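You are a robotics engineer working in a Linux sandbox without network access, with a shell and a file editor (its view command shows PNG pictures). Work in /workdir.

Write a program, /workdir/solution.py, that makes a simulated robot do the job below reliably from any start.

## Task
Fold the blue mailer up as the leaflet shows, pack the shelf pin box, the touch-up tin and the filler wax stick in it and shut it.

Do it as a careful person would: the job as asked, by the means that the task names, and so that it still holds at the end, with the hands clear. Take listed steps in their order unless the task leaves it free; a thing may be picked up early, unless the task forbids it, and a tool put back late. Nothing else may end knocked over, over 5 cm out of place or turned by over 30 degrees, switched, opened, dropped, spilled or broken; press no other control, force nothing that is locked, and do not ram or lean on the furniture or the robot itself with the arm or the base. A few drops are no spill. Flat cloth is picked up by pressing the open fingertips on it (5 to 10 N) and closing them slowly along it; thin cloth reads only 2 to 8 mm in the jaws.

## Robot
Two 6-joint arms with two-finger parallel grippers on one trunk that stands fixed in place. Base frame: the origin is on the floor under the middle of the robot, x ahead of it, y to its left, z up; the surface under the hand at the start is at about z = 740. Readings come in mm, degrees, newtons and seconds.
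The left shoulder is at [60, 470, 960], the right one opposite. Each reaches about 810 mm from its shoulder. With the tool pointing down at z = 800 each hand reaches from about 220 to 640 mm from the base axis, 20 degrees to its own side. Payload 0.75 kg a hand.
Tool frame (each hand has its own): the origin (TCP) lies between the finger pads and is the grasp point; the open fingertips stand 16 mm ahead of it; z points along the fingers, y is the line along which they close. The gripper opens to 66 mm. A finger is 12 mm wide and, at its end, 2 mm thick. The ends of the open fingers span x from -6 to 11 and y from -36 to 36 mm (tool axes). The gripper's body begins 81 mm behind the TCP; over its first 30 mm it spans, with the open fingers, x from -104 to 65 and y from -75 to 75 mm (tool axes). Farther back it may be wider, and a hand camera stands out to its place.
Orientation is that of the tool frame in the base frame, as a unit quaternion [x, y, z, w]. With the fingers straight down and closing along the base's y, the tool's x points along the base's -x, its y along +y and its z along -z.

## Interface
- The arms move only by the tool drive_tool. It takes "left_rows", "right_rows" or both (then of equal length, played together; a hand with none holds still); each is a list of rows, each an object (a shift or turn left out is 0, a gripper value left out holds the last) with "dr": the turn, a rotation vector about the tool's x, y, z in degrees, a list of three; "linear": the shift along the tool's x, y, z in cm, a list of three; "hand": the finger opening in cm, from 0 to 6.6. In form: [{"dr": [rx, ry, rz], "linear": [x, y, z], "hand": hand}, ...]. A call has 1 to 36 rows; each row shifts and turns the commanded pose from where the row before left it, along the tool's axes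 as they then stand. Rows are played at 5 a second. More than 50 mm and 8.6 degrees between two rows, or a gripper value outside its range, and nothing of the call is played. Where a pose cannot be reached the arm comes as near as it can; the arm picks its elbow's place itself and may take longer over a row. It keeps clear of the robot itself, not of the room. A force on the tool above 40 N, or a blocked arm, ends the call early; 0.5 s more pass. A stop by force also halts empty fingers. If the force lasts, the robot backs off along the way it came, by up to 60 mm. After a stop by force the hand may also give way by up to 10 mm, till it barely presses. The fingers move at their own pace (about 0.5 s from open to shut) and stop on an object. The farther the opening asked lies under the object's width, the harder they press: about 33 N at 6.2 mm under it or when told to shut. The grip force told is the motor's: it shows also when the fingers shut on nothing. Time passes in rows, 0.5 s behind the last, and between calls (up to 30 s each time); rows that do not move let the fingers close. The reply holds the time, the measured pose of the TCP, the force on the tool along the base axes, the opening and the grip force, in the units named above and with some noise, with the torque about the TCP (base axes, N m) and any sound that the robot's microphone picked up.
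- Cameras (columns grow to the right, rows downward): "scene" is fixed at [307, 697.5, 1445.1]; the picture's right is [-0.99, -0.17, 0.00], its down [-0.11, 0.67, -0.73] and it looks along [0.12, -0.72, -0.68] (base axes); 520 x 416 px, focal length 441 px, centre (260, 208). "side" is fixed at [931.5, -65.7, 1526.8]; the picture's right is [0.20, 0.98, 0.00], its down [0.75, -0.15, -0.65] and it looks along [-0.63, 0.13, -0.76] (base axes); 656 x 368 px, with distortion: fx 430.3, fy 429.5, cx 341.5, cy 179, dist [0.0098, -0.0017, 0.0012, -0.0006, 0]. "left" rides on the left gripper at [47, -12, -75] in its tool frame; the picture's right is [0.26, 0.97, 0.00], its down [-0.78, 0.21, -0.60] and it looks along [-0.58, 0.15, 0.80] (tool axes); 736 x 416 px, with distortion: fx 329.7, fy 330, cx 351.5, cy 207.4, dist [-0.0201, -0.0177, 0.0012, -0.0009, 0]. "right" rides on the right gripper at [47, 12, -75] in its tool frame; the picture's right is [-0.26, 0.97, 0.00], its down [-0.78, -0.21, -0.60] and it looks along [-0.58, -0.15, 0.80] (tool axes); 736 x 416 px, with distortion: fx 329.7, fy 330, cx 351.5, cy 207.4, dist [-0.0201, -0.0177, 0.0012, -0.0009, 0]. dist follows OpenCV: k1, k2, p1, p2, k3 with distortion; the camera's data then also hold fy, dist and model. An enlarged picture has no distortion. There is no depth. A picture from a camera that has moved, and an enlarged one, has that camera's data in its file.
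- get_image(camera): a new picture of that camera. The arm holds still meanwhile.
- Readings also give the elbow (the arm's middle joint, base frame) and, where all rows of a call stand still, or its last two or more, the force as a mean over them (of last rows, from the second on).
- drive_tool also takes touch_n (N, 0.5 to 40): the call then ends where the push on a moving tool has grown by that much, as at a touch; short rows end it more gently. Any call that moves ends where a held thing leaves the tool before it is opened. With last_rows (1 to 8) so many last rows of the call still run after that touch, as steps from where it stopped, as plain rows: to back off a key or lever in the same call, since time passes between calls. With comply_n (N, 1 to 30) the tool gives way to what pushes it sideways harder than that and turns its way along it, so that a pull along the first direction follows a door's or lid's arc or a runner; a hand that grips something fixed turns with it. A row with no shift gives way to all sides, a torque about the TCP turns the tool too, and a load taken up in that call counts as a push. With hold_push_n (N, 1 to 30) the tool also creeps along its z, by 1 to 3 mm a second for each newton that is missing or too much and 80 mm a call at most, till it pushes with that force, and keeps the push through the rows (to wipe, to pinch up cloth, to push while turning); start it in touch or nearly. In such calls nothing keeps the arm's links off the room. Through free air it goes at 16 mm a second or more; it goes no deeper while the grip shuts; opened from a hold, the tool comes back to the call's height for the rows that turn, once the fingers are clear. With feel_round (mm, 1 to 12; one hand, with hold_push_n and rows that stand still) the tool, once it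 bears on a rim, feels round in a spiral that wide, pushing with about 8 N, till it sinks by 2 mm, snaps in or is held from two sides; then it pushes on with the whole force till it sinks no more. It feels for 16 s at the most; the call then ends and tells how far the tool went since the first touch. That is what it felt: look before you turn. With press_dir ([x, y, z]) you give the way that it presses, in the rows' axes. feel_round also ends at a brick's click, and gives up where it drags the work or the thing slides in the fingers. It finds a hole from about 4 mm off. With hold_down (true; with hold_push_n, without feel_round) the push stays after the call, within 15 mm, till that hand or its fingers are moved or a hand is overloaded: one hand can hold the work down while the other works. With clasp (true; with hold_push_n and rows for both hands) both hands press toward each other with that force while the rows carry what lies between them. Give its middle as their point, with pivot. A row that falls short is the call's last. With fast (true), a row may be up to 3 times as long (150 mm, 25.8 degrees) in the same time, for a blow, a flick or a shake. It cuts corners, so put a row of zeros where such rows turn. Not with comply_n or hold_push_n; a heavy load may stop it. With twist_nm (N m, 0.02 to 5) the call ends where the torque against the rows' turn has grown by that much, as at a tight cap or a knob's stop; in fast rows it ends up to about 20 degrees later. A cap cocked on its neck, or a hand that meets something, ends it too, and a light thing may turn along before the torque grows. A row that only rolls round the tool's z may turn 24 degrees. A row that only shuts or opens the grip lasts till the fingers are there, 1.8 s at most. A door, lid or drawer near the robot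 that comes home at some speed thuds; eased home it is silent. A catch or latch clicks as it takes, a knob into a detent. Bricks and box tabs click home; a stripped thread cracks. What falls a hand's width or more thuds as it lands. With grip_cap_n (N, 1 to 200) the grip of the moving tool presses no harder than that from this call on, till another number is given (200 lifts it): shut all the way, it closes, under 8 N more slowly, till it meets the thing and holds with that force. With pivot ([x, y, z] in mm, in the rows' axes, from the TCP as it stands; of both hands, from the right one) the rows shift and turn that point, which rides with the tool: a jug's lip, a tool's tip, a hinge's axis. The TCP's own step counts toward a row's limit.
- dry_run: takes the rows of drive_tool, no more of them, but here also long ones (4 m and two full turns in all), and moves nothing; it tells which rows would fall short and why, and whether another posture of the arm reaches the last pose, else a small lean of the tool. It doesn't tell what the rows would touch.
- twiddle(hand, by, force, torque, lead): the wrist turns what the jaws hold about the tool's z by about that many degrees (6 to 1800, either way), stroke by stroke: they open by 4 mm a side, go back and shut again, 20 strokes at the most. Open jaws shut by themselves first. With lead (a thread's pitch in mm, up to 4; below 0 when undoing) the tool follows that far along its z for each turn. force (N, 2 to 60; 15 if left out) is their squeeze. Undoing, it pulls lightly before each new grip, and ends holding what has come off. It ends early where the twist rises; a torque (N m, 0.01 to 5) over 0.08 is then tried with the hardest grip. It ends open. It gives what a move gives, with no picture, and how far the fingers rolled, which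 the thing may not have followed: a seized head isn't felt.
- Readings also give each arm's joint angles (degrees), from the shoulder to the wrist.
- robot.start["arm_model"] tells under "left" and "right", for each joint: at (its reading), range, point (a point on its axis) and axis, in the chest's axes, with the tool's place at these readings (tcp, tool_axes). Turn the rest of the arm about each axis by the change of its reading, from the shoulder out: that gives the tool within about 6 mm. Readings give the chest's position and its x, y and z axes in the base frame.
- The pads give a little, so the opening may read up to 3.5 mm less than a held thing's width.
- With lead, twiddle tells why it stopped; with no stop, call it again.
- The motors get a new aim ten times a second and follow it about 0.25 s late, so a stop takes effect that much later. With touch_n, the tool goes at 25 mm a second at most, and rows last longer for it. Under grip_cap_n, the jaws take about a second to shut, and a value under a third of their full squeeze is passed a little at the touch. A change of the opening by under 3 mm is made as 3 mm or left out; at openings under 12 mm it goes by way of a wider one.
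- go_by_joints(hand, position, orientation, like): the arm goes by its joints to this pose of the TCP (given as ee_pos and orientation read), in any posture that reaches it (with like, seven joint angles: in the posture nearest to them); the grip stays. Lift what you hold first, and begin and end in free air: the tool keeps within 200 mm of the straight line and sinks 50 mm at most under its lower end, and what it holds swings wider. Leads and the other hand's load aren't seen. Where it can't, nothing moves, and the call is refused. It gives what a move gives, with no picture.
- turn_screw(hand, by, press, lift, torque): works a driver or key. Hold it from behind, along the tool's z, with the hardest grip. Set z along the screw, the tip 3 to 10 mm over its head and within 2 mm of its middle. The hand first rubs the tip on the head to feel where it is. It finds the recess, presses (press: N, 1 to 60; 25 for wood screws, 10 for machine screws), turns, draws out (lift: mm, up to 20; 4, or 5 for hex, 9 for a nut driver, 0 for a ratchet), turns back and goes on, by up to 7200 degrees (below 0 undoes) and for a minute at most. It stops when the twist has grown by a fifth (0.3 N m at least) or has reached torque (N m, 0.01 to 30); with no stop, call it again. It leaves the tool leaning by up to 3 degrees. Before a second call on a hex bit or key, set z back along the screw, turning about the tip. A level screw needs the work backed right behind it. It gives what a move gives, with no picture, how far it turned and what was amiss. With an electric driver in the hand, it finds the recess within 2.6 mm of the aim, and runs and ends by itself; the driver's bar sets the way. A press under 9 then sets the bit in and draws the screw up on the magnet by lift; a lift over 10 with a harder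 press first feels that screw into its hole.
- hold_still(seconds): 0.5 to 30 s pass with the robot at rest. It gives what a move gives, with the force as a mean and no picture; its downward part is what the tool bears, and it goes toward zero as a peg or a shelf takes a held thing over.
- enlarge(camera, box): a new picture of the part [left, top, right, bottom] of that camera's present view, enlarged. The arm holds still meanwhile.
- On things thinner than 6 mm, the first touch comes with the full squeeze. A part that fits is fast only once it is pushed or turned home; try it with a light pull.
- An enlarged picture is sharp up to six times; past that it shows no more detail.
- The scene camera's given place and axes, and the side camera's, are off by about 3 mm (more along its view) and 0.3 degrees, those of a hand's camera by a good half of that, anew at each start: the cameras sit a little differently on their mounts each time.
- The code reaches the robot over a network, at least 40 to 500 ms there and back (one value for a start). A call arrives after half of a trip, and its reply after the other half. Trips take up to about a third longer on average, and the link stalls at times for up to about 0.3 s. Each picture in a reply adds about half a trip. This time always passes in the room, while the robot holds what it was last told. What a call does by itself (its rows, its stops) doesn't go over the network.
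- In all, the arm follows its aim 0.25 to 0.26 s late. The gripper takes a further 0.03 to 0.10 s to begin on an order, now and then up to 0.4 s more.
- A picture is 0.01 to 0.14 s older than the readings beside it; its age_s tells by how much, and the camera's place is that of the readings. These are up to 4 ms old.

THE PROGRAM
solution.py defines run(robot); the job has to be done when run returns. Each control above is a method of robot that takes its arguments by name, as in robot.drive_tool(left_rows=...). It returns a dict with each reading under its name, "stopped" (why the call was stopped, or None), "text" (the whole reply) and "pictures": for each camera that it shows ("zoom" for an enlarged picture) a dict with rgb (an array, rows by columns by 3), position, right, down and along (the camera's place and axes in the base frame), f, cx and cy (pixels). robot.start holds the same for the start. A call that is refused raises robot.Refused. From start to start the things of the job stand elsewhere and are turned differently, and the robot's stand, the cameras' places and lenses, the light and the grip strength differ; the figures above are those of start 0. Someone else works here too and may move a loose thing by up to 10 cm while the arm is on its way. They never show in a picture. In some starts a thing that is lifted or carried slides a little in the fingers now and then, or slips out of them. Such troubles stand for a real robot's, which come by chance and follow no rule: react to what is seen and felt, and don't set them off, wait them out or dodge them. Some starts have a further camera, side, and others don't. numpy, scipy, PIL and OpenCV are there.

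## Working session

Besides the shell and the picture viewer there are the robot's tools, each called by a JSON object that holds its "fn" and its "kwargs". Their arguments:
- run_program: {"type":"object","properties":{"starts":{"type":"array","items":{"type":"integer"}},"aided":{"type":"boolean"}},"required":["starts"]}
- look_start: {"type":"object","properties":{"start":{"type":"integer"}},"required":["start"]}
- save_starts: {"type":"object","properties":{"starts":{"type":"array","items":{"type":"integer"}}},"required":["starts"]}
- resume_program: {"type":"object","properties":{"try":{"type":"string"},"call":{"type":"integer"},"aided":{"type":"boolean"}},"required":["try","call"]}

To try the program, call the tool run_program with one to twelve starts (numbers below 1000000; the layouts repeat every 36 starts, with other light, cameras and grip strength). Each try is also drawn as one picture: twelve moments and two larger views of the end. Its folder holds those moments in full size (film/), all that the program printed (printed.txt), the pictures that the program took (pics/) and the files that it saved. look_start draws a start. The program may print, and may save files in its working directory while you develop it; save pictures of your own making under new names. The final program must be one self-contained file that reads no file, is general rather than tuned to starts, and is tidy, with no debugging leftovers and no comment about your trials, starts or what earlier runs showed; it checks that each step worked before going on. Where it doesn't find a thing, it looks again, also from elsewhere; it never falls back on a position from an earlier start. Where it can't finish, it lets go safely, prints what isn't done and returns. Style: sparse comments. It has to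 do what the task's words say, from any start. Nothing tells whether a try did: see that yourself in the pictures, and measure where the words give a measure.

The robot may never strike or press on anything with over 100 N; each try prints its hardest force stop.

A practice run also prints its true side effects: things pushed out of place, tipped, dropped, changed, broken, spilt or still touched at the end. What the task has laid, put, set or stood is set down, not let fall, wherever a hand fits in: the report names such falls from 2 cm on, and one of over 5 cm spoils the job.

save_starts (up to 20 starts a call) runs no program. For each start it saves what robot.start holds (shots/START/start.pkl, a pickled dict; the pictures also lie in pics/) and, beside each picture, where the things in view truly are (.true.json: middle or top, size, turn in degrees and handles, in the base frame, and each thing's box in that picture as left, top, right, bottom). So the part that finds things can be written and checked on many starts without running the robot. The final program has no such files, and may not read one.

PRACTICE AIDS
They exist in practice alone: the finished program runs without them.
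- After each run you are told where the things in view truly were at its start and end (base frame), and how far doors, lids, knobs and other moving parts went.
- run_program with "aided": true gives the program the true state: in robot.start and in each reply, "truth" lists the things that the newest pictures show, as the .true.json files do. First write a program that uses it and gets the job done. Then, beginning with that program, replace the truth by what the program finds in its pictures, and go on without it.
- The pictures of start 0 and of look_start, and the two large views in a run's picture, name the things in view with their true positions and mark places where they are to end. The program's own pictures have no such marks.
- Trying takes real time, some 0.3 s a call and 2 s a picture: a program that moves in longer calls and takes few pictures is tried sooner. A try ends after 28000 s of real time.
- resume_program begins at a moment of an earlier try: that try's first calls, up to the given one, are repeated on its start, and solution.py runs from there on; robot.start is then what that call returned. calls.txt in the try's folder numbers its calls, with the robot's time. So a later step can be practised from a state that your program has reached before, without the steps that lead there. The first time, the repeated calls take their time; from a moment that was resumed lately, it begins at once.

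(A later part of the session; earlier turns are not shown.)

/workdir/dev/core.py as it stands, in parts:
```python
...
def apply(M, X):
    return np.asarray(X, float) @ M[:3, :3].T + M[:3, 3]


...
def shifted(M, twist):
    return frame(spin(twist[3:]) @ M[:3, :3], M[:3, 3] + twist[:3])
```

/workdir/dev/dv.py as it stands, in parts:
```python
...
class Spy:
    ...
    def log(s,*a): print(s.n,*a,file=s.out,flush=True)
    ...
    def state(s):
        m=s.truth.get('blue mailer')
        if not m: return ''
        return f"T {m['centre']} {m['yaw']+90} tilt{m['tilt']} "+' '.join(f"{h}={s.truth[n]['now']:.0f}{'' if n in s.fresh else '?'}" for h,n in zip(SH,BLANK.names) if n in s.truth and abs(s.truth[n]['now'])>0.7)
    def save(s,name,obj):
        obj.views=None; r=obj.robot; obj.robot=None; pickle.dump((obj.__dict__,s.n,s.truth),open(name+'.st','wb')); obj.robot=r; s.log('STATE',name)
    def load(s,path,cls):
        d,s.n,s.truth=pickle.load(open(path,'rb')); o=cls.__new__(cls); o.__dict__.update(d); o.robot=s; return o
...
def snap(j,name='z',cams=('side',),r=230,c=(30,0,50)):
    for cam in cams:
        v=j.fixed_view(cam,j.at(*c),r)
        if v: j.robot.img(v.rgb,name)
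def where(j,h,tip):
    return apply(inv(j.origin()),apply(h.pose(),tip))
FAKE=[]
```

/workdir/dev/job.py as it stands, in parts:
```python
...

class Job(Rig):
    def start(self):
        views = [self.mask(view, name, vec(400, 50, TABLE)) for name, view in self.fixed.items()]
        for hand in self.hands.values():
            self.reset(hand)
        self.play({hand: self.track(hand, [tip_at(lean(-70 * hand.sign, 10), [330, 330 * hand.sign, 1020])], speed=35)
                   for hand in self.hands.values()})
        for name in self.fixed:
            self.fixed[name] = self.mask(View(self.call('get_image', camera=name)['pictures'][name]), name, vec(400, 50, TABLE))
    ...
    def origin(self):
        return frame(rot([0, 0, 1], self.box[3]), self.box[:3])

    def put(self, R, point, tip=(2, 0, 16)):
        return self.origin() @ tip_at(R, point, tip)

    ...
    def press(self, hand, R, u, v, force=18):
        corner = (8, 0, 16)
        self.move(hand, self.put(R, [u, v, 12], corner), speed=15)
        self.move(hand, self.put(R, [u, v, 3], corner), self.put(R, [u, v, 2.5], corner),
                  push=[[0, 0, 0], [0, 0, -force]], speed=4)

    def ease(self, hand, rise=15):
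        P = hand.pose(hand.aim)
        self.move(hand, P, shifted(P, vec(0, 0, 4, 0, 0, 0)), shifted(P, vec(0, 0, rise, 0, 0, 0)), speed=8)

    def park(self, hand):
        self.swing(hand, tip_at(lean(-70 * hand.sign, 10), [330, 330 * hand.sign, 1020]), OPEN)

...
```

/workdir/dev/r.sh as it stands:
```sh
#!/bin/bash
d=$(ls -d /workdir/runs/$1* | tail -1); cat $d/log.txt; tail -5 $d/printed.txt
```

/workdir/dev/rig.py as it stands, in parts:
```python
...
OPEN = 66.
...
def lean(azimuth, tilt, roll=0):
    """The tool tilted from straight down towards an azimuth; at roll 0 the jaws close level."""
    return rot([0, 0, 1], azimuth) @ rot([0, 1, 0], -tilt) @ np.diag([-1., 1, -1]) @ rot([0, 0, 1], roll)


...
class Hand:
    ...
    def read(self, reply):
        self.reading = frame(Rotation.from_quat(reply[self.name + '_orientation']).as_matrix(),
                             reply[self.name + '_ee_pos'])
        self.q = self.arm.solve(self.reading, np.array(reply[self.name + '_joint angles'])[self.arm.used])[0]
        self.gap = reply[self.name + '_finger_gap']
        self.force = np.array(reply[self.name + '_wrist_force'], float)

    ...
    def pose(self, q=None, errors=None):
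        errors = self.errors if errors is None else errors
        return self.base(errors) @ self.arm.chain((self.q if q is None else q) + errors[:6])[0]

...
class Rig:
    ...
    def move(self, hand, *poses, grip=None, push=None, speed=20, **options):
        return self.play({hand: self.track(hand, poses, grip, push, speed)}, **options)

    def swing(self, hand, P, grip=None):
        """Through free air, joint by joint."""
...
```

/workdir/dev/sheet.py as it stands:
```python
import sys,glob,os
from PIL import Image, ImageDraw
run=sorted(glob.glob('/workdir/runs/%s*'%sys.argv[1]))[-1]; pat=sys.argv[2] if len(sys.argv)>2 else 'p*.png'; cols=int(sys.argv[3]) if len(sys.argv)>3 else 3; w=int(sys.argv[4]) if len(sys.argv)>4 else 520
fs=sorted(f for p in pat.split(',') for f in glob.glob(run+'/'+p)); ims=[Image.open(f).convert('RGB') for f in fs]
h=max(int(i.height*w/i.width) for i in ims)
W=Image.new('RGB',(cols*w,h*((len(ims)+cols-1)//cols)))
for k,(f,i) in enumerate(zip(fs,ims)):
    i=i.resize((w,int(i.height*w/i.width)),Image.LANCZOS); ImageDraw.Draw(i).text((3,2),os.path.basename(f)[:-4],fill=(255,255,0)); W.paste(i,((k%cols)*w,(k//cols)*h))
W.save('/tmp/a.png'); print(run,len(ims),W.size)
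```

{"fn": "resume_program", "kwargs": {"try": "009_start2", "call": 59, "aided": true}}

```text
start 2: the program ran to its end; ended at 224 s after 36 calls; force stops 0; side effects: sp box right side is still touched; picture: runs/019_start2/film.png
truly, at the start (base frame, mm): blue mailer middle [355.0, 51.0, 741.0], turned -98.0 degrees; shelf pin box middle [428.0, 408.0, 749.0], turned -58.0 degrees; blue mailer inside top [359.0, 51.0, 743.0], turned -98.0 degrees; touch-up tin middle [602.0, 251.0, 749.0], turned -122.0 degrees; filler wax stick middle [445.0, -258.0, 748.0], turned -22.0 degrees; blue mailer right outer wall middle [338.0, -71.0, 741.0], turned to -0.0 degrees (shut 90.0, open 0.0); blue mailer right wall top middle [333.0, -105.0, 741.0], turned to 0.0 degrees (shut 90.0, open 0.0); blue mailer right back ear middle [421.0, -73.0, 741.0], turned to 0.0 degrees (shut 90.0, open 0.0); blue mailer right front ear middle [257.0, -50.0, 741.0], turned to -0.0 degrees (shut 90.0, open 0.0); blue mailer right inner wall middle [328.0, -138.0, 741.0], turned to 0.0 degrees (shut 90.0, open 0.0); blue mailer left inner wall middle [381.0, 241.0, 741.0], turned to 0.0 degrees (shut 90.0, open 0.0); blue mailer back wall middle [439.0, 40.0, 741.0], turned to -0.0 degrees (shut 90.0, open 0.0); blue mailer left wall top middle [376.0, 208.0, 741.0], turned to 0.0 degrees (shut 90.0, open 0.0); blue mailer front wall middle [271.0, 63.0, 741.0], turned to 0.0 degrees (shut 90.0, open 0.0); blue mailer right lid wing middle [506.0, -75.0, 741.0], turned to 0.0 degrees (shut 90.0, open 0.0); blue mailer left outer wall middle [372.0, 174.0, 741.0], turned to -0.0 degrees (shut 90.0, open 0.0)
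truly, at the end (base frame, mm): blue mailer middle [352.0, 7.0, 742.0], turned -94.0 degrees; shelf pin box middle [428.0, 408.0, 749.0], turned -58.0 degrees; blue mailer inside top [356.0, 7.0, 743.0], turned -94.0 degrees; touch-up tin middle [602.0, 251.0, 749.0], turned -122.0 degrees; filler wax stick middle [445.0, -258.0, 748.0], turned -22.0 degrees; blue mailer right outer wall middle [344.0, -117.0, 741.0], turned to -0.0 degrees (shut 90.0, open 0.0); blue mailer right wall top middle [342.0, -150.0, 741.0], turned to 0.2 degrees (shut 90.0, open 0.0); blue mailer right front ear middle [262.0, -101.0, 742.0], turned to 0.0 degrees (shut 90.0, open 0.0); blue mailer right inner wall middle [340.0, -184.0, 742.0], turned to -0.0 degrees (shut 90.0, open 0.0); blue mailer right back ear middle [428.0, -111.0, 742.0], turned to 0.1 degrees (shut 90.0, open 0.0); blue mailer left back ear middle [442.0, 116.0, 742.0], turned to 0.0 degrees (shut 90.0, open 0.0); blue mailer left outer wall middle [359.0, 131.0, 742.0], turned to 0.0 degrees (shut 90.0, open 0.0); blue mailer front wall middle [268.0, 12.0, 742.0], turned to 0.0 degrees (shut 90.0, open 0.0); blue mailer left wall top middle [362.0, 165.0, 742.0], turned to -0.0 degrees (shut 90.0, open 0.0); blue mailer back wall middle [436.0, 2.0, 742.0], turned to 0.0 degrees (shut 90.0, open 0.0); blue mailer left inner wall middle [364.0, 198.0, 742.0], turned to -0.0 degrees (shut 90.0, open 0.0)
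truly, parts that move: blue mailer right outer wall turns from 90 (shut) to 0 (open) degrees: -0 at the start, -0 to -0 on the way, -0 at the end; blue mailer right wall top turns from 90 (shut) to 0 (open) degrees: 0 at the start, 0 to 0.2 on the way, 0.2 at the end; blue mailer right back ear turns from 90 (shut) to 0 (open) degrees: 0 at the start, 0 to 0.1 on the way, 0.1 at the end; blue mailer right front ear turns from 90 (shut) to 0 (open) degrees: -0 at the start, -0 to -0 on the way, 0 at the end; blue mailer right inner wall turns from 90 (shut) to 0 (open) degrees: 0 at the start, 0 to 0 on the way, -0 at the end; blue mailer left inner wall turns from 90 (shut) to 0 (open) degrees: 0 at the start, 0 to 0 on the way, -0 at the end; blue mailer back wall turns from 90 (shut) to 0 (open) degrees: -0 at the start, -0 to -0 on the way, 0 at the end; blue mailer left wall top turns from 90 (shut) to 0 (open) degrees: 0 at the start, 0 to 0 on the way, -0 at the end
```

```bash
cd /workdir; dev/r.sh 019; python3 dev/sheet.py 019 'p*.png' 3 500
```

```text
67 down tip [178.2 137.9  -0.3] F [-4.5  3.2  7. ] T [351.0, 5.0, 742.0] -3.0 tilt0 
68 push tip [176.9 134.4  -0.4] F [-7.1  9.8  4.9] T [351.0, 5.0, 742.0] -3.0 tilt0 
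69 lift tip [171.  122.1  12.5] F [ 9.8 -3.6 -5.4] T [351.0, 5.0, 742.0] -3.0 tilt0 lw=1
70 lift tip [173.8 122.1  19.6] F [-1.1  1.1 -4. ] T [351.0, 5.0, 742.0] -3.0 tilt0 lw=1
71 under tip [177.6  92.4   4.7] F [-8.9  4.2  4.6] T [351.0, 5.0, 742.0] -3.0 tilt0 lw=1
76 hop tip [178.8  91.4   5.2] F [-6.3  3.4  3.7] T [352.0, 7.0, 741.0] -4.0 tilt0 lw=1
76 STATE under
77 10 tip [174.1  84.   25.7] F [ 9.2 -3.6 -5.4] T [352.0, 7.0, 741.0] -4.0 tilt0 
78 25 tip [157.6  84.2  63.9] F [ 9.8 -4.4 -3.5] T [352.0, 7.0, 741.0] -4.0 tilt0 
79 40 tip [136.7  83.4  88.5] F [ 8.3 -4.  -4.1] T [352.0, 7.0, 741.0] -4.0 tilt0 
80 55 tip [110.4  83.6 107.6] F [ 6.9 -4.  -3.5] T [352.0, 7.0, 741.0] -4.0 tilt0 
81 70 tip [ 80.7  83.7 117.9] F [ 7.2 -2.2 -4.2] T [352.0, 7.0, 741.0] -4.0 tilt0 
83 back tip [143.4  83.3  83.6] F [-8.   3.6  3.1] T [352.0, 7.0, 741.0] -4.0 tilt0 
83 STATE half
88 60 tip [101.   77.8 111.7] F [ 7.7 -3.9 -3.2] T [352.0, 7.0, 742.0] -4.0 tilt0 
89 80 tip [ 59.7  77.4 121.8] F [ 7.2 -3.4 -4. ] T [352.0, 7.0, 742.0] -4.0 tilt0 
90 100 tip [ 16.8  77.9 116.2] F [ 6.8 -3.2 -5.4] T [352.0, 7.0, 742.0] -4.0 tilt0 
91 112 tip [ -6.5  77.2 106.5] F [ 6.1 -4.9 -5. ] T [352.0, 7.0, 742.0] -4.0 tilt0 
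92 120 tip [-21.1  77.1  99.9] F [ 2.4 -0.1  3. ] T [352.0, 7.0, 742.0] -4.0 tilt0 
94 off tip [ 79.9  77.3 121.1] F [-7.   3.2  2. ] T [352.0, 7.0, 742.0] -4.0 tilt0 
95 STATE over
/workdir/runs/019_start2 5 (1500, 568)
```

View /tmp/a.png

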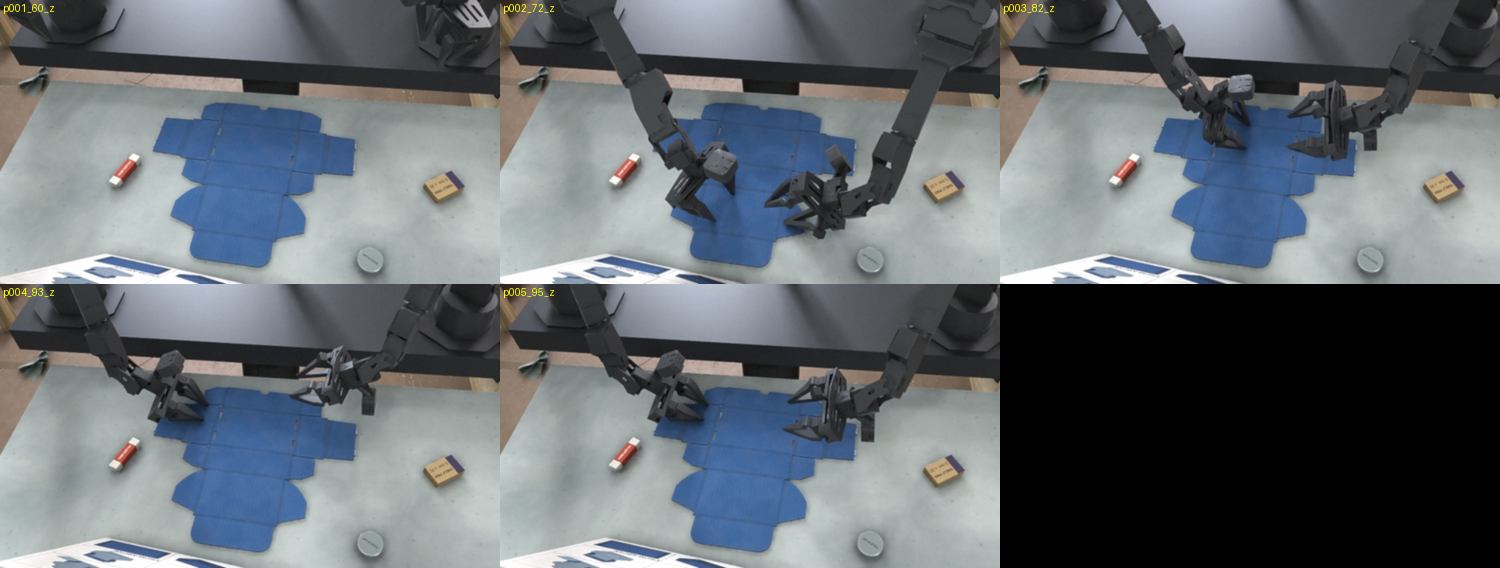

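```bash
cd /workdir; cp solution.py dev/exp_w2.py; cat > solution.py <<'E'
import sys; sys.path.insert(0,'/workdir/dev')
from dv import *
from job import *
def run(robot):
    spy=Spy(robot); j=spy.load('/workdir/runs/009_start2/drag.st',Job)
    j.box=vec(351.6,7.3,740,-3.4)
    L,Rr=j.left,j.right; P=j.put
    snap(j,r=300)
    H=lean(80,35); c=(8,0,16); j.swing(Rr,P(H,[175,-35,90],c)); j.press(Rr,H,175,-35,22)
    st=lambda:'lw %.1f'%spy.truth['left wing']['now'] if not FAKE else ''
    for tilt in (50,30,10):
        R=lean(-90,tilt,90) if tilt>40 else lean(-90,tilt,-90)
        tip=(2,-33 if tilt>40 else 33,16)
        if tilt>40: j.swing(L,P(R,[178,145,60],tip))
        else:
            j.move(L,shifted(L.pose(),vec(-30,20,60,0,0,0))); j.swing(L,P(R,[172,145,60],tip))
        u=178 if tilt>40 else 172
        for push in ((0,-6),(3,-6),(0,-10),(3,-10)):
            j.move(L,P(R,[u,138,10],tip),P(R,[u,138,0],tip),P(R,[u,138,0],tip),push=[[0,0,0],[0,0,0],[0,0,-4]],speed=6)
            j.move(L,P(R,[u,134,0],tip),push=[*push,-2],speed=2); b=where(j,L,tip); out=[b,L.force]
            for w in (4,12):
                j.move(L,P(R,[u,134-w/10,w],tip),push=[*push,1],speed=4); out+=['|',where(j,L,tip),st()]
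            spy.log(tilt,push,*out)
            j.move(L,P(R,[u,142,16],tip),speed=10)
E
python3 dev/fake.py
```

```text
right [ 22. -12.  67.  12.  35. -68.] [ 35.  55. 109.  42.  74. -50.] step 4.8
left [ 20. -13.  43.  10.  54. -41.] [ 35.  63. 109.  64.  77. 165.] step 6.9
```

{"fn": "resume_program", "kwargs": {"try": "009_start2", "call": 59, "aided": true}}

```text
start 2: the program ran to its end; ended at 264 s after 70 calls; force stops 0; side effects: sp box lid is still touched; picture: runs/020_start2/film.png
truly, at the start (base frame, mm): blue mailer middle [355.0, 51.0, 741.0], turned -98.0 degrees; shelf pin box middle [428.0, 408.0, 749.0], turned -58.0 degrees; blue mailer inside top [359.0, 51.0, 743.0], turned -98.0 degrees; touch-up tin middle [602.0, 251.0, 749.0], turned -122.0 degrees; filler wax stick middle [445.0, -258.0, 748.0], turned -22.0 degrees; blue mailer right outer wall middle [338.0, -71.0, 741.0], turned to -0.0 degrees (shut 90.0, open 0.0); blue mailer right wall top middle [333.0, -105.0, 741.0], turned to 0.0 degrees (shut 90.0, open 0.0); blue mailer right back ear middle [421.0, -73.0, 741.0], turned to 0.0 degrees (shut 90.0, open 0.0); blue mailer right front ear middle [257.0, -50.0, 741.0], turned to -0.0 degrees (shut 90.0, open 0.0); blue mailer right inner wall middle [328.0, -138.0, 741.0], turned to 0.0 degrees (shut 90.0, open 0.0); blue mailer left inner wall middle [381.0, 241.0, 741.0], turned to 0.0 degrees (shut 90.0, open 0.0); blue mailer back wall middle [439.0, 40.0, 741.0], turned to -0.0 degrees (shut 90.0, open 0.0); blue mailer left wall top middle [376.0, 208.0, 741.0], turned to 0.0 degrees (shut 90.0, open 0.0); blue mailer front wall middle [271.0, 63.0, 741.0], turned to 0.0 degrees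 (shut 90.0, open 0.0); blue mailer right lid wing middle [506.0, -75.0, 741.0], turned to 0.0 degrees (shut 90.0, open 0.0); blue mailer left outer wall middle [372.0, 174.0, 741.0], turned to -0.0 degrees (shut 90.0, open 0.0)
truly, at the end (base frame, mm): blue mailer middle [352.0, 5.0, 742.0], turned -94.0 degrees; shelf pin box middle [428.0, 408.0, 749.0], turned -58.0 degrees; blue mailer inside top [356.0, 5.0, 743.0], turned -94.0 degrees; touch-up tin middle [602.0, 251.0, 749.0], turned -122.0 degrees; filler wax stick middle [445.0, -258.0, 748.0], turned -22.0 degrees; blue mailer left lid wing middle [526.0, 97.0, 749.0], turned to 20.6 degrees (shut 90.0, open 0.0); blue mailer lid middle [519.0, -6.0, 741.0], turned to 0.0 degrees (shut 90.0, open 0.0); blue mailer right lid wing middle [512.0, -110.0, 742.0], turned to 0.1 degrees (shut 90.0, open 0.0); blue mailer tuck flap middle [598.0, -11.0, 742.0], turned to 0.1 degrees (shut 90.0, open 0.0); blue mailer left back ear middle [442.0, 113.0, 742.0], turned to 0.0 degrees (shut 90.0, open 0.0); blue mailer back wall middle [436.0, -1.0, 741.0], turned to -0.0 degrees (shut 90.0, open 0.0); blue mailer right back ear middle [427.0, -114.0, 742.0], turned to 0.1 degrees (shut 90.0, open 0.0); blue mailer left outer wall middle [360.0, 129.0, 742.0], turned to -0.0 degrees (shut 90.0, open 0.0); blue mailer left wall top middle [362.0, 163.0, 742.0], turned to -0.0 degrees (shut 90.0, open 0.0); blue mailer left inner wall middle [365.0, 196.0, 742.0], turned to -0.0 degrees (shut 90.0, open 0.0); blue mailer right outer wall middle [344.0, -119.0, 742.0], turned to 0.0 degrees (shut 90.0, open 0.0)
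truly, parts that move: blue mailer right outer wall turns from 90 (shut) to 0 (open) degrees: -0 at the start, -0 to -0 on the way, 0 at the end; blue mailer right wall top turns from 90 (shut) to 0 (open) degrees: 0 at the start, 0 to 0 on the way, 0 at the end; blue mailer right back ear turns from 90 (shut) to 0 (open) degrees: 0 at the start, 0 to 0.1 on the way, 0.1 at the end; blue mailer right front ear turns from 90 (shut) to 0 (open) degrees: -0 at the start, -0 to -0 on the way, 0 at the end; blue mailer right inner wall turns from 90 (shut) to 0 (open) degrees: 0 at the start, 0 to 0 on the way, 0 at the end; blue mailer left inner wall turns from 90 (shut) to 0 (open) degrees: 0 at the start, 0 to 0 on the way, -0 at the end; blue mailer back wall turns from 90 (shut) to 0 (open) degrees: -0 at the start, -0 to -0 on the way, -0 at the end; blue mailer left wall top turns from 90 (shut) to 0 (open) degrees: 0 at the start, 0 to 0 on the way, -0 at the end
```

```bash
cd /workdir; dev/r.sh 020
```

```text
69 50 (0, -6) [177.6 135.3  -0.2] [-9.6 10.6  5.1] | [175.5 126.8   6.2] lw 0.8 | [172.  121.3  14.6] lw 0.8
74 50 (3, -6) [179.5 135.   -0.1] [-8.7  9.   4.1] | [179.  126.1   9.2] lw 0.9 | [177.6 124.5  16.8] lw 0.9
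79 50 (0, -10) [177.8 134.6  -0.5] [-12.6  15.9   6.7] | [178.1 134.2   0.5] lw 1.9 | [167.8 114.9  15.4] lw 0.0
84 50 (3, -10) [179.8 134.2  -0.1] [-10.4  12.7   3.8] | [175.  119.9  10.7] lw 0.7 | [173.  117.5  17.9] lw 0.7
91 30 (0, -6) [171.4 134.3  -1.1] [-12.4  14.    4.4] | [172.1 133.9   3.1] lw 5.3 | [172.2 132.2  12.3] lw 15.2
96 30 (3, -6) [172.  134.2  -0.5] [-7.4  9.6  3.5] | [171.9 133.6   2.8] lw 4.9 | [171.9 124.1  19. ] lw 1.5
101 30 (0, -10) [170.3 134.1  -0.9] [-10.8  18.    5.3] | [170.6 133.5   2. ] lw 4.7 | [171.1 129.6  13.6] lw 20.9
106 30 (3, -10) [170.4 122.7   3.8] [-10.2   7.6   1.8] | [170.5 119.5   9.2] lw 27.6 | [169.2 117.   17.3] lw 35.8
113 10 (0, -6) [166.7 129.5  -0.8] [-15.8  16.2   3.1] | [168.  126.    6.5] lw 24.9 | [168.1 121.7  14.5] lw 35.0
118 10 (3, -6) [170.8 128.5   1.9] [-14.1  12.5   2. ] | [171.7 125.6   8.5] lw 26.5 | [172.  123.9  15.7] lw 32.7
123 10 (0, -10) [166.3 128.3  -0.1] [-17.6  21.3   4. ] | [168.6 122.5   9.5] lw 31.7 | [167.5 117.1  16.6] lw 41.8
128 10 (3, -10) [170.5 124.8   4.5] [-13.4  14.1   3. ] | [171.4 117.3  14.3] lw 40.5 | [171.9 113.8  21.2] lw 47.2
```

```bash
cd /workdir
python3 - <<'E'
s=open('dev/job.py').read()
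s=s.replace('''    def park(self, hand):''','''    def scoop(self, hand, R, hinge, out, radius, force=10):
        """Lifts a flat flap by pressing a fingertip on its edge, and ends with the finger under it."""
        out, tip = vec(*out, 0), lowest_tip(R)

        def at(angle, r):
            return self.put(R, vec(*hinge, 0) + r * (np.cos(np.radians(angle)) * out + np.sin(np.radians(angle)) * UP), tip)

        def push(inward, up):
            return self.origin()[:3, :3] @ (up * UP - inward * out)

        self.move(hand, self.put(R, vec(*hinge, 12) + (radius + 4) * out, tip), grip=OPEN)
        self.move(hand, at(0, radius + 4), at(0, radius + 4), push=[push(0, 0), push(0, -4)], speed=4)
        self.robot.log('down', self.where(hand, tip))
        self.move(hand, at(0, radius), push=push(force, -2), speed=2)
        self.robot.log('push', self.where(hand, tip), hand.force, self.robot.state())
        for angle, r, share in (7, 0, 1), (15, 0, 1), (25, 1, 0.7), (35, 4, 0.35), (42, 10, 0):
            self.move(hand, at(angle, radius - r), push=push(force * share, 1), speed=4)
            self.robot.log(angle, self.where(hand, tip), self.robot.state())

    def where(self, hand, tip):
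        return apply(inv(self.origin()) @ hand.pose(), tip)

    def park(self, hand):''')
s=s.replace('''class Job(Rig):''','''UP = vec(0, 0, 1)


def lowest_tip(R, gap=OPEN):
    """The lowest point of the open fingers' inner edges, in tool axes."""
    return vec(2 - 6 * np.sign(np.round(R[2, 0], 1)), -gap / 2 * np.sign(R[2, 1]), 16)


class Job(Rig):''')
open('dev/job.py','w').write(s)
E
cat > solution.py <<'E'
import sys; sys.path.insert(0,'/workdir/dev')
from dv import *
from job import *
def run(robot):
    spy=Spy(robot); j=spy.load('/workdir/runs/009_start2/drag.st',Job)
    j.box=vec(351.6,7.3,740,-3.4)
    L,Rr=j.left,j.right; P=j.put
    snap(j,r=300)
    H=lean(80,35); c=(8,0,16); j.swing(Rr,P(H,[172,-35,90],c)); j.press(Rr,H,172,-35,22)
    R=lean(-90,25,-90); tip=(2,33,16)
    def sh(t): spy.log(t,'tip',where(j,L,tip),'F',L.force,spy.state())
    def lid(th,b,v=84):
        t,l=np.radians([th,th+min(0.55*th,14)]); return [54+61*np.cos(t)+b*np.cos(l),v,61*np.sin(t)+b*np.sin(l)]
    j.swing(L,P(R,[174,145,70],tip))
    j.scoop(L,R,(174,82),(0,1),52.3)
    j.move(L,P(lean(-90,45,-90),[174,108,14],tip),P(lean(-90,55,-90),[174,92,4],tip),speed=8); sh('under'); snap(j,r=300)
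    j.ease(Rr); H=lean(95,35); j.move(Rr,P(H,[-15,-25,20],c)); j.press(Rr,H,-15,-25); sh('hop')
    spy.save('under',j)
    for th in (10,25,40,55,70):
        j.move(L,P(lean(-90,57,-90+th*1.15),lid(th,60),tip),speed=8); sh(th)
    snap(j,r=300)
    j.move(L,P(lean(-90,57,-40),lid(35,60),tip),speed=10); sh('back')
    spy.save('half',j)
    H2=lean(90,54)
    j.ease(Rr); j.move(Rr,P(H2,[-25,-120,20],c),speed=12,grip=40); j.press(Rr,H2,-25,-120)
    for th in (60,80,100,112,120):
        j.move(L,P(lean(-90,57,min(-90+th*1.15,10)),lid(th,60,78),tip),speed=8); sh(th)
    snap(j,r=300)
    j.move(L,*[P(lean(-90,57,0),lid(th,60,78),tip) for th in (100,85,70)],speed=10); sh('off')
    snap(j,r=300); spy.save('over',j)
E
python3 dev/fake.py
```

```text
right [  22.  -12.   68.   12.   24. -164.] [ 50.  54. 129. 123.  73. -50.] step 10.5
left [  23.   -9.   53.   10.   45. -153.] [ 38.  58. 126. 102.  77.  19.] step 5.4
```

```bash
cd /workdir; ls dev runs | head -80
```

```text
dev:
__pycache__
cal1.py
cal2.py
cal3.py
cal4.py
core.py
dv.py
exp_w2.py
fake.py
fitcam.py
fr.py
job.py
lib.py
off.py
r.sh
rig.py
sheet.py
u.py

runs:
003_start0
004_start22
005_start24
006_start0
007_start6
008_start2
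008_start24
008_start6
009_start2
010_start2
011_start2
012_start2
013_start2
014_start2
015_start2
016_start2
017_start2
018_start2
019_start2
020_start2
```

```bash
cd /workdir; cat solution.py; cat dev/job.py; cat dev/dv.py
```

```text
import sys; sys.path.insert(0,'/workdir/dev')
from dv import *
from job import *
def run(robot):
    spy=Spy(robot); j=spy.load('/workdir/runs/009_start2/drag.st',Job)
    j.box=vec(351.6,7.3,740,-3.4)
    L,Rr=j.left,j.right; P=j.put
    snap(j,r=300)
    H=lean(80,35); c=(8,0,16); j.swing(Rr,P(H,[172,-35,90],c)); j.press(Rr,H,172,-35,22)
    R=lean(-90,25,-90); tip=(2,33,16)
    def sh(t): spy.log(t,'tip',where(j,L,tip),'F',L.force,spy.state())
    def lid(th,b,v=84):
        t,l=np.radians([th,th+min(0.55*th,14)]); return [54+61*np.cos(t)+b*np.cos(l),v,61*np.sin(t)+b*np.sin(l)]
    j.swing(L,P(R,[174,145,70],tip))
    j.scoop(L,R,(174,82),(0,1),52.3)
    j.move(L,P(lean(-90,45,-90),[174,108,14],tip),P(lean(-90,55,-90),[174,92,4],tip),speed=8); sh('under'); snap(j,r=300)
    j.ease(Rr); H=lean(95,35); j.move(Rr,P(H,[-15,-25,20],c)); j.press(Rr,H,-15,-25); sh('hop')
    spy.save('under',j)
    for th in (10,25,40,55,70):
        j.move(L,P(lean(-90,57,-90+th*1.15),lid(th,60),tip),speed=8); sh(th)
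    snap(j,r=300)
    j.move(L,P(lean(-90,57,-40),lid(35,60),tip),speed=10); sh('back')
    spy.save('half',j)
    H2=lean(90,54)
    j.ease(Rr); j.move(Rr,P(H2,[-25,-120,20],c),speed=12,grip=40); j.press(Rr,H2,-25,-120)
    for th in (60,80,100,112,120):
        j.move(L,P(lean(-90,57,min(-90+th*1.15,10)),lid(th,60,78),tip),speed=8); sh(th)
    snap(j,r=300)
    j.move(L,*[P(lean(-90,57,0),lid(th,60,78),tip) for th in (100,85,70)],speed=10); sh('off')
    snap(j,r=300); spy.save('over',j)
from rig import *


UP = vec(0, 0, 1)


def lowest_tip(R, gap=OPEN):
    """The lowest point of the open fingers' inner edges, in tool axes."""
    return vec(2 - 6 * np.sign(np.round(R[2, 0], 1)), -gap / 2 * np.sign(R[2, 1]), 16)


class Job(Rig):
    def start(self):
        views = [self.mask(view, name, vec(400, 50, TABLE)) for name, view in self.fixed.items()]
        for hand in self.hands.values():
            self.reset(hand)
        self.play({hand: self.track(hand, [tip_at(lean(-70 * hand.sign, 10), [330, 330 * hand.sign, 1020])], speed=35)
                   for hand in self.hands.values()})
        for name in self.fixed:
            self.fixed[name] = self.mask(View(self.call('get_image', camera=name)['pictures'][name]), name, vec(400, 50, TABLE))
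            views.append(self.fixed[name])
        self.box, score = search_blank(views)
        self.angles = FLAT.copy()
        self.robot.log('search', self.box, round(score, 2))
        views = [self.fixed_view(name, self.at(70, 0, 0), 270) for name in self.fixed]
        fit = Fit([v for v in views if v], self.box, FLAT, 10, FLAT, (3, 0.005), (14, 10, 7, 5, 3, 2, 2))
        self.box = fit.pose
        self.robot.log('fit', self.box, round(fit.share, 2), fit.matched.sum(), self.robot.state())
        for view in views:
            if view:
                self.fixed[view.name].pose = view.pose
        for hand in self.hands.values():
            self.survey(hand)

    def at(self, u, v, w):
        return apply(self.origin(), [u, v, w])

    def origin(self):
        return frame(rot([0, 0, 1], self.box[3]), self.box[:3])

    def put(self, R, point, tip=(2, 0, 16)):
        return self.origin() @ tip_at(R, point, tip)

    def look(self, pose_sd=4, angle_sd=FLAT, reaches=(8, 6, 4, 3, 2, 2), hands=()):
        target = self.at(30, 0, 40)
        views = [self.fixed_view(name, target, 240) for name in self.fixed]
        views = [v for v in views if v] + [self.hand_view(hand, target) for hand in hands]
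        fit = Fit(views, self.box, self.angles, pose_sd, angle_sd, (0.2, 0.0002), reaches)
        self.box, self.angles, self.views = fit.pose, fit.angles, views
        return fit

    def press(self, hand, R, u, v, force=18):
        corner = (8, 0, 16)
        self.move(hand, self.put(R, [u, v, 12], corner), speed=15)
        self.move(hand, self.put(R, [u, v, 3], corner), self.put(R, [u, v, 2.5], corner),
                  push=[[0, 0, 0], [0, 0, -force]], speed=4)

    def ease(self, hand, rise=15):
        P = hand.pose(hand.aim)
        self.move(hand, P, shifted(P, vec(0, 0, 4, 0, 0, 0)), shifted(P, vec(0, 0, rise, 0, 0, 0)), speed=8)

    def scoop(self, hand, R, hinge, out, radius, force=10):
        """Lifts a flat flap by pressing a fingertip on its edge, and ends with the finger under it."""
        out, tip = vec(*out, 0), lowest_tip(R)

        def at(angle, r):
            return self.put(R, vec(*hinge, 0) + r * (np.cos(np.radians(angle)) * out + np.sin(np.radians(angle)) * UP), tip)

        def push(inward, up):
            return self.origin()[:3, :3] @ (up * UP - inward * out)

        self.move(hand, self.put(R, vec(*hinge, 12) + (radius + 4) * out, tip), grip=OPEN)
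        self.move(hand, at(0, radius + 4), at(0, radius + 4), push=[push(0, 0), push(0, -4)], speed=4)
        self.robot.log('down', self.where(hand, tip))
        self.move(hand, at(0, radius), push=push(force, -2), speed=2)
        self.robot.log('push', self.where(hand, tip), hand.force, self.robot.state())
        for angle, r, share in (7, 0, 1), (15, 0, 1), (25, 1, 0.7), (35, 4, 0.35), (42, 10, 0):
            self.move(hand, at(angle, radius - r), push=push(force * share, 1), speed=4)
            self.robot.log(angle, self.where(hand, tip), self.robot.state())

    def where(self, hand, tip):
        return apply(inv(self.origin()) @ hand.pose(), tip)

    def park(self, hand):
        self.swing(hand, tip_at(lean(-70 * hand.sign, 10), [330, 330 * hand.sign, 1020]), OPEN)

    def survey(self, hand):
        s, sightings = hand.sign, []
        for azimuth, tilt, roll, u, v, height in [(70, 5, 0, 40, 30, 210), (40, 25, 0, 70, 20, 130),
                                                  (90, 30, 80, 0, 80, 150), (50, 10, 130, 20, 90, 200),
                                                  (100, 40, -80, 90, 70, 130), (30, 35, -130, 50, 90, 170),
                                                  (80, 15, -60, 110, 40, 190), (60, 45, 60, 20, 60, 110)]:
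            R = lean(-s * azimuth, tilt, s * roll)
            sight = R @ [-0.5, 0.15 * s, 0.85]
            eye = self.at(u, s * v, 0) + sight * (height + 70) / sight[2]
            P = tip_at(R, eye, (47, -12 * s, -75))
            P[0, 3] = np.clip(P[0, 3], 260, 520)
            for _ in range(6):
                if hand.reaches(P):
                    break
                P[1, 3] += 25 * s
            else:
                continue
            self.swing(hand, P)
            self.robot.log(hand.name, 'miss', hand.pose()[:3, 3] - P[:3, 3], 'dq', np.round((hand.q - hand.aim) * 100).astype(int))
            hand.learn_play()
            view = self.hand_view(hand, self.at(0, 0, 0))
            C = view.pose
            information = locate_camera(view, self.box, (8, 0.05))
            self.robot.log('   view', information is not None, view.pose[:3, 3] - C[:3, 3], np.degrees(rotvec(view.pose[:3, :3] @ C[:3, :3].T)))
            if information is not None:
                sightings.append((view, information))
                trust = calibrate(hand, sightings)
        self.robot.log(hand.name, np.round(trust, 2), hand.errors * np.r_[np.ones(9), [57] * 3, 1, 1, 1, [57] * 3], np.round(hand.play * 100))
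        self.park(hand)
import pickle, os, time
from PIL import Image
from rig import *
import fitcam
np.set_printoptions(precision=1,suppress=True,linewidth=200)
KEY=lambda n:{'front wall':'front','back wall':'back','tuck flap':'tuck'}.get(n,n.replace(' wall top',' top').replace(' wall','').replace('lid wing','wing'))
SH=[''.join(w[0] for w in n.split()) if ' ' in n else n for n in BLANK.names]
class Spy:
    def __init__(s,robot):
        s.r=robot; s.start=robot.start; s.Refused=robot.Refused; s.n=0; s.truth={}; s.fresh=set(); s.k=0; s.out=open('log.txt','a'); s.note(robot.start); s.t=0
    def note(s,r):
        if r.get('truth'):
            s.fresh=set()
            for t in r['truth']: k=KEY(t['name'].replace('blue mailer ','')); s.truth[k]=t; s.fresh.add(k)
    def log(s,*a): print(s.n,*a,file=s.out,flush=True)
    def __getattr__(s,f):
        def call(**kw):
            s.n+=1
            try: r=getattr(s.r,f)(**kw)
            except Exception as e: s.log('REFUSED',f,str(e)[:300]); raise
            s.note(r); s.t=r.get('t',s.t)
            ex={k:v for k,v in r.items() if not any(x in k for x in ('ee_pos','orientation','force','torque','finger_gap','joint','elbow','chest','pictures','truth','text','stopped','taken','times;')) and k!='t'}
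            if ex or r['stopped']: s.log('NOTE',f,r['stopped'],ex)
            return r
        return call
    def state(s):
        m=s.truth.get('blue mailer')
        if not m: return ''
        return f"T {m['centre']} {m['yaw']+90} tilt{m['tilt']} "+' '.join(f"{h}={s.truth[n]['now']:.0f}{'' if n in s.fresh else '?'}" for h,n in zip(SH,BLANK.names) if n in s.truth and abs(s.truth[n]['now'])>0.7)
    def save(s,name,obj):
        obj.views=None; r=obj.robot; obj.robot=None; pickle.dump((obj.__dict__,s.n,s.truth),open(name+'.st','wb')); obj.robot=r; s.log('STATE',name)
    def load(s,path,cls):
        d,s.n,s.truth=pickle.load(open(path,'rb')); o=cls.__new__(cls); o.__dict__.update(d); o.robot=s; return o
    def img(s,rgb,name):
        s.k+=1; Image.fromarray(np.asarray(rgb).astype(np.uint8)).save(f'p{s.k:03d}_{s.n}_{name}.png')
def angs(a): return ' '.join(f'{h}={x:.0f}' for h,x in zip(SH,a) if abs(x)>0.7)
def true_box(j):
    m=j.robot.truth['blue mailer']; return vec(m['centre'][0],m['centre'][1],740,m['yaw']+90)
def snap(j,name='z',cams=('side',),r=230,c=(30,0,50)):
    for cam in cams:
        v=j.fixed_view(cam,j.at(*c),r)
        if v: j.robot.img(v.rgb,name)
def where(j,h,tip):
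    return apply(inv(j.origin()),apply(h.pose(),tip))
FAKE=[]
```

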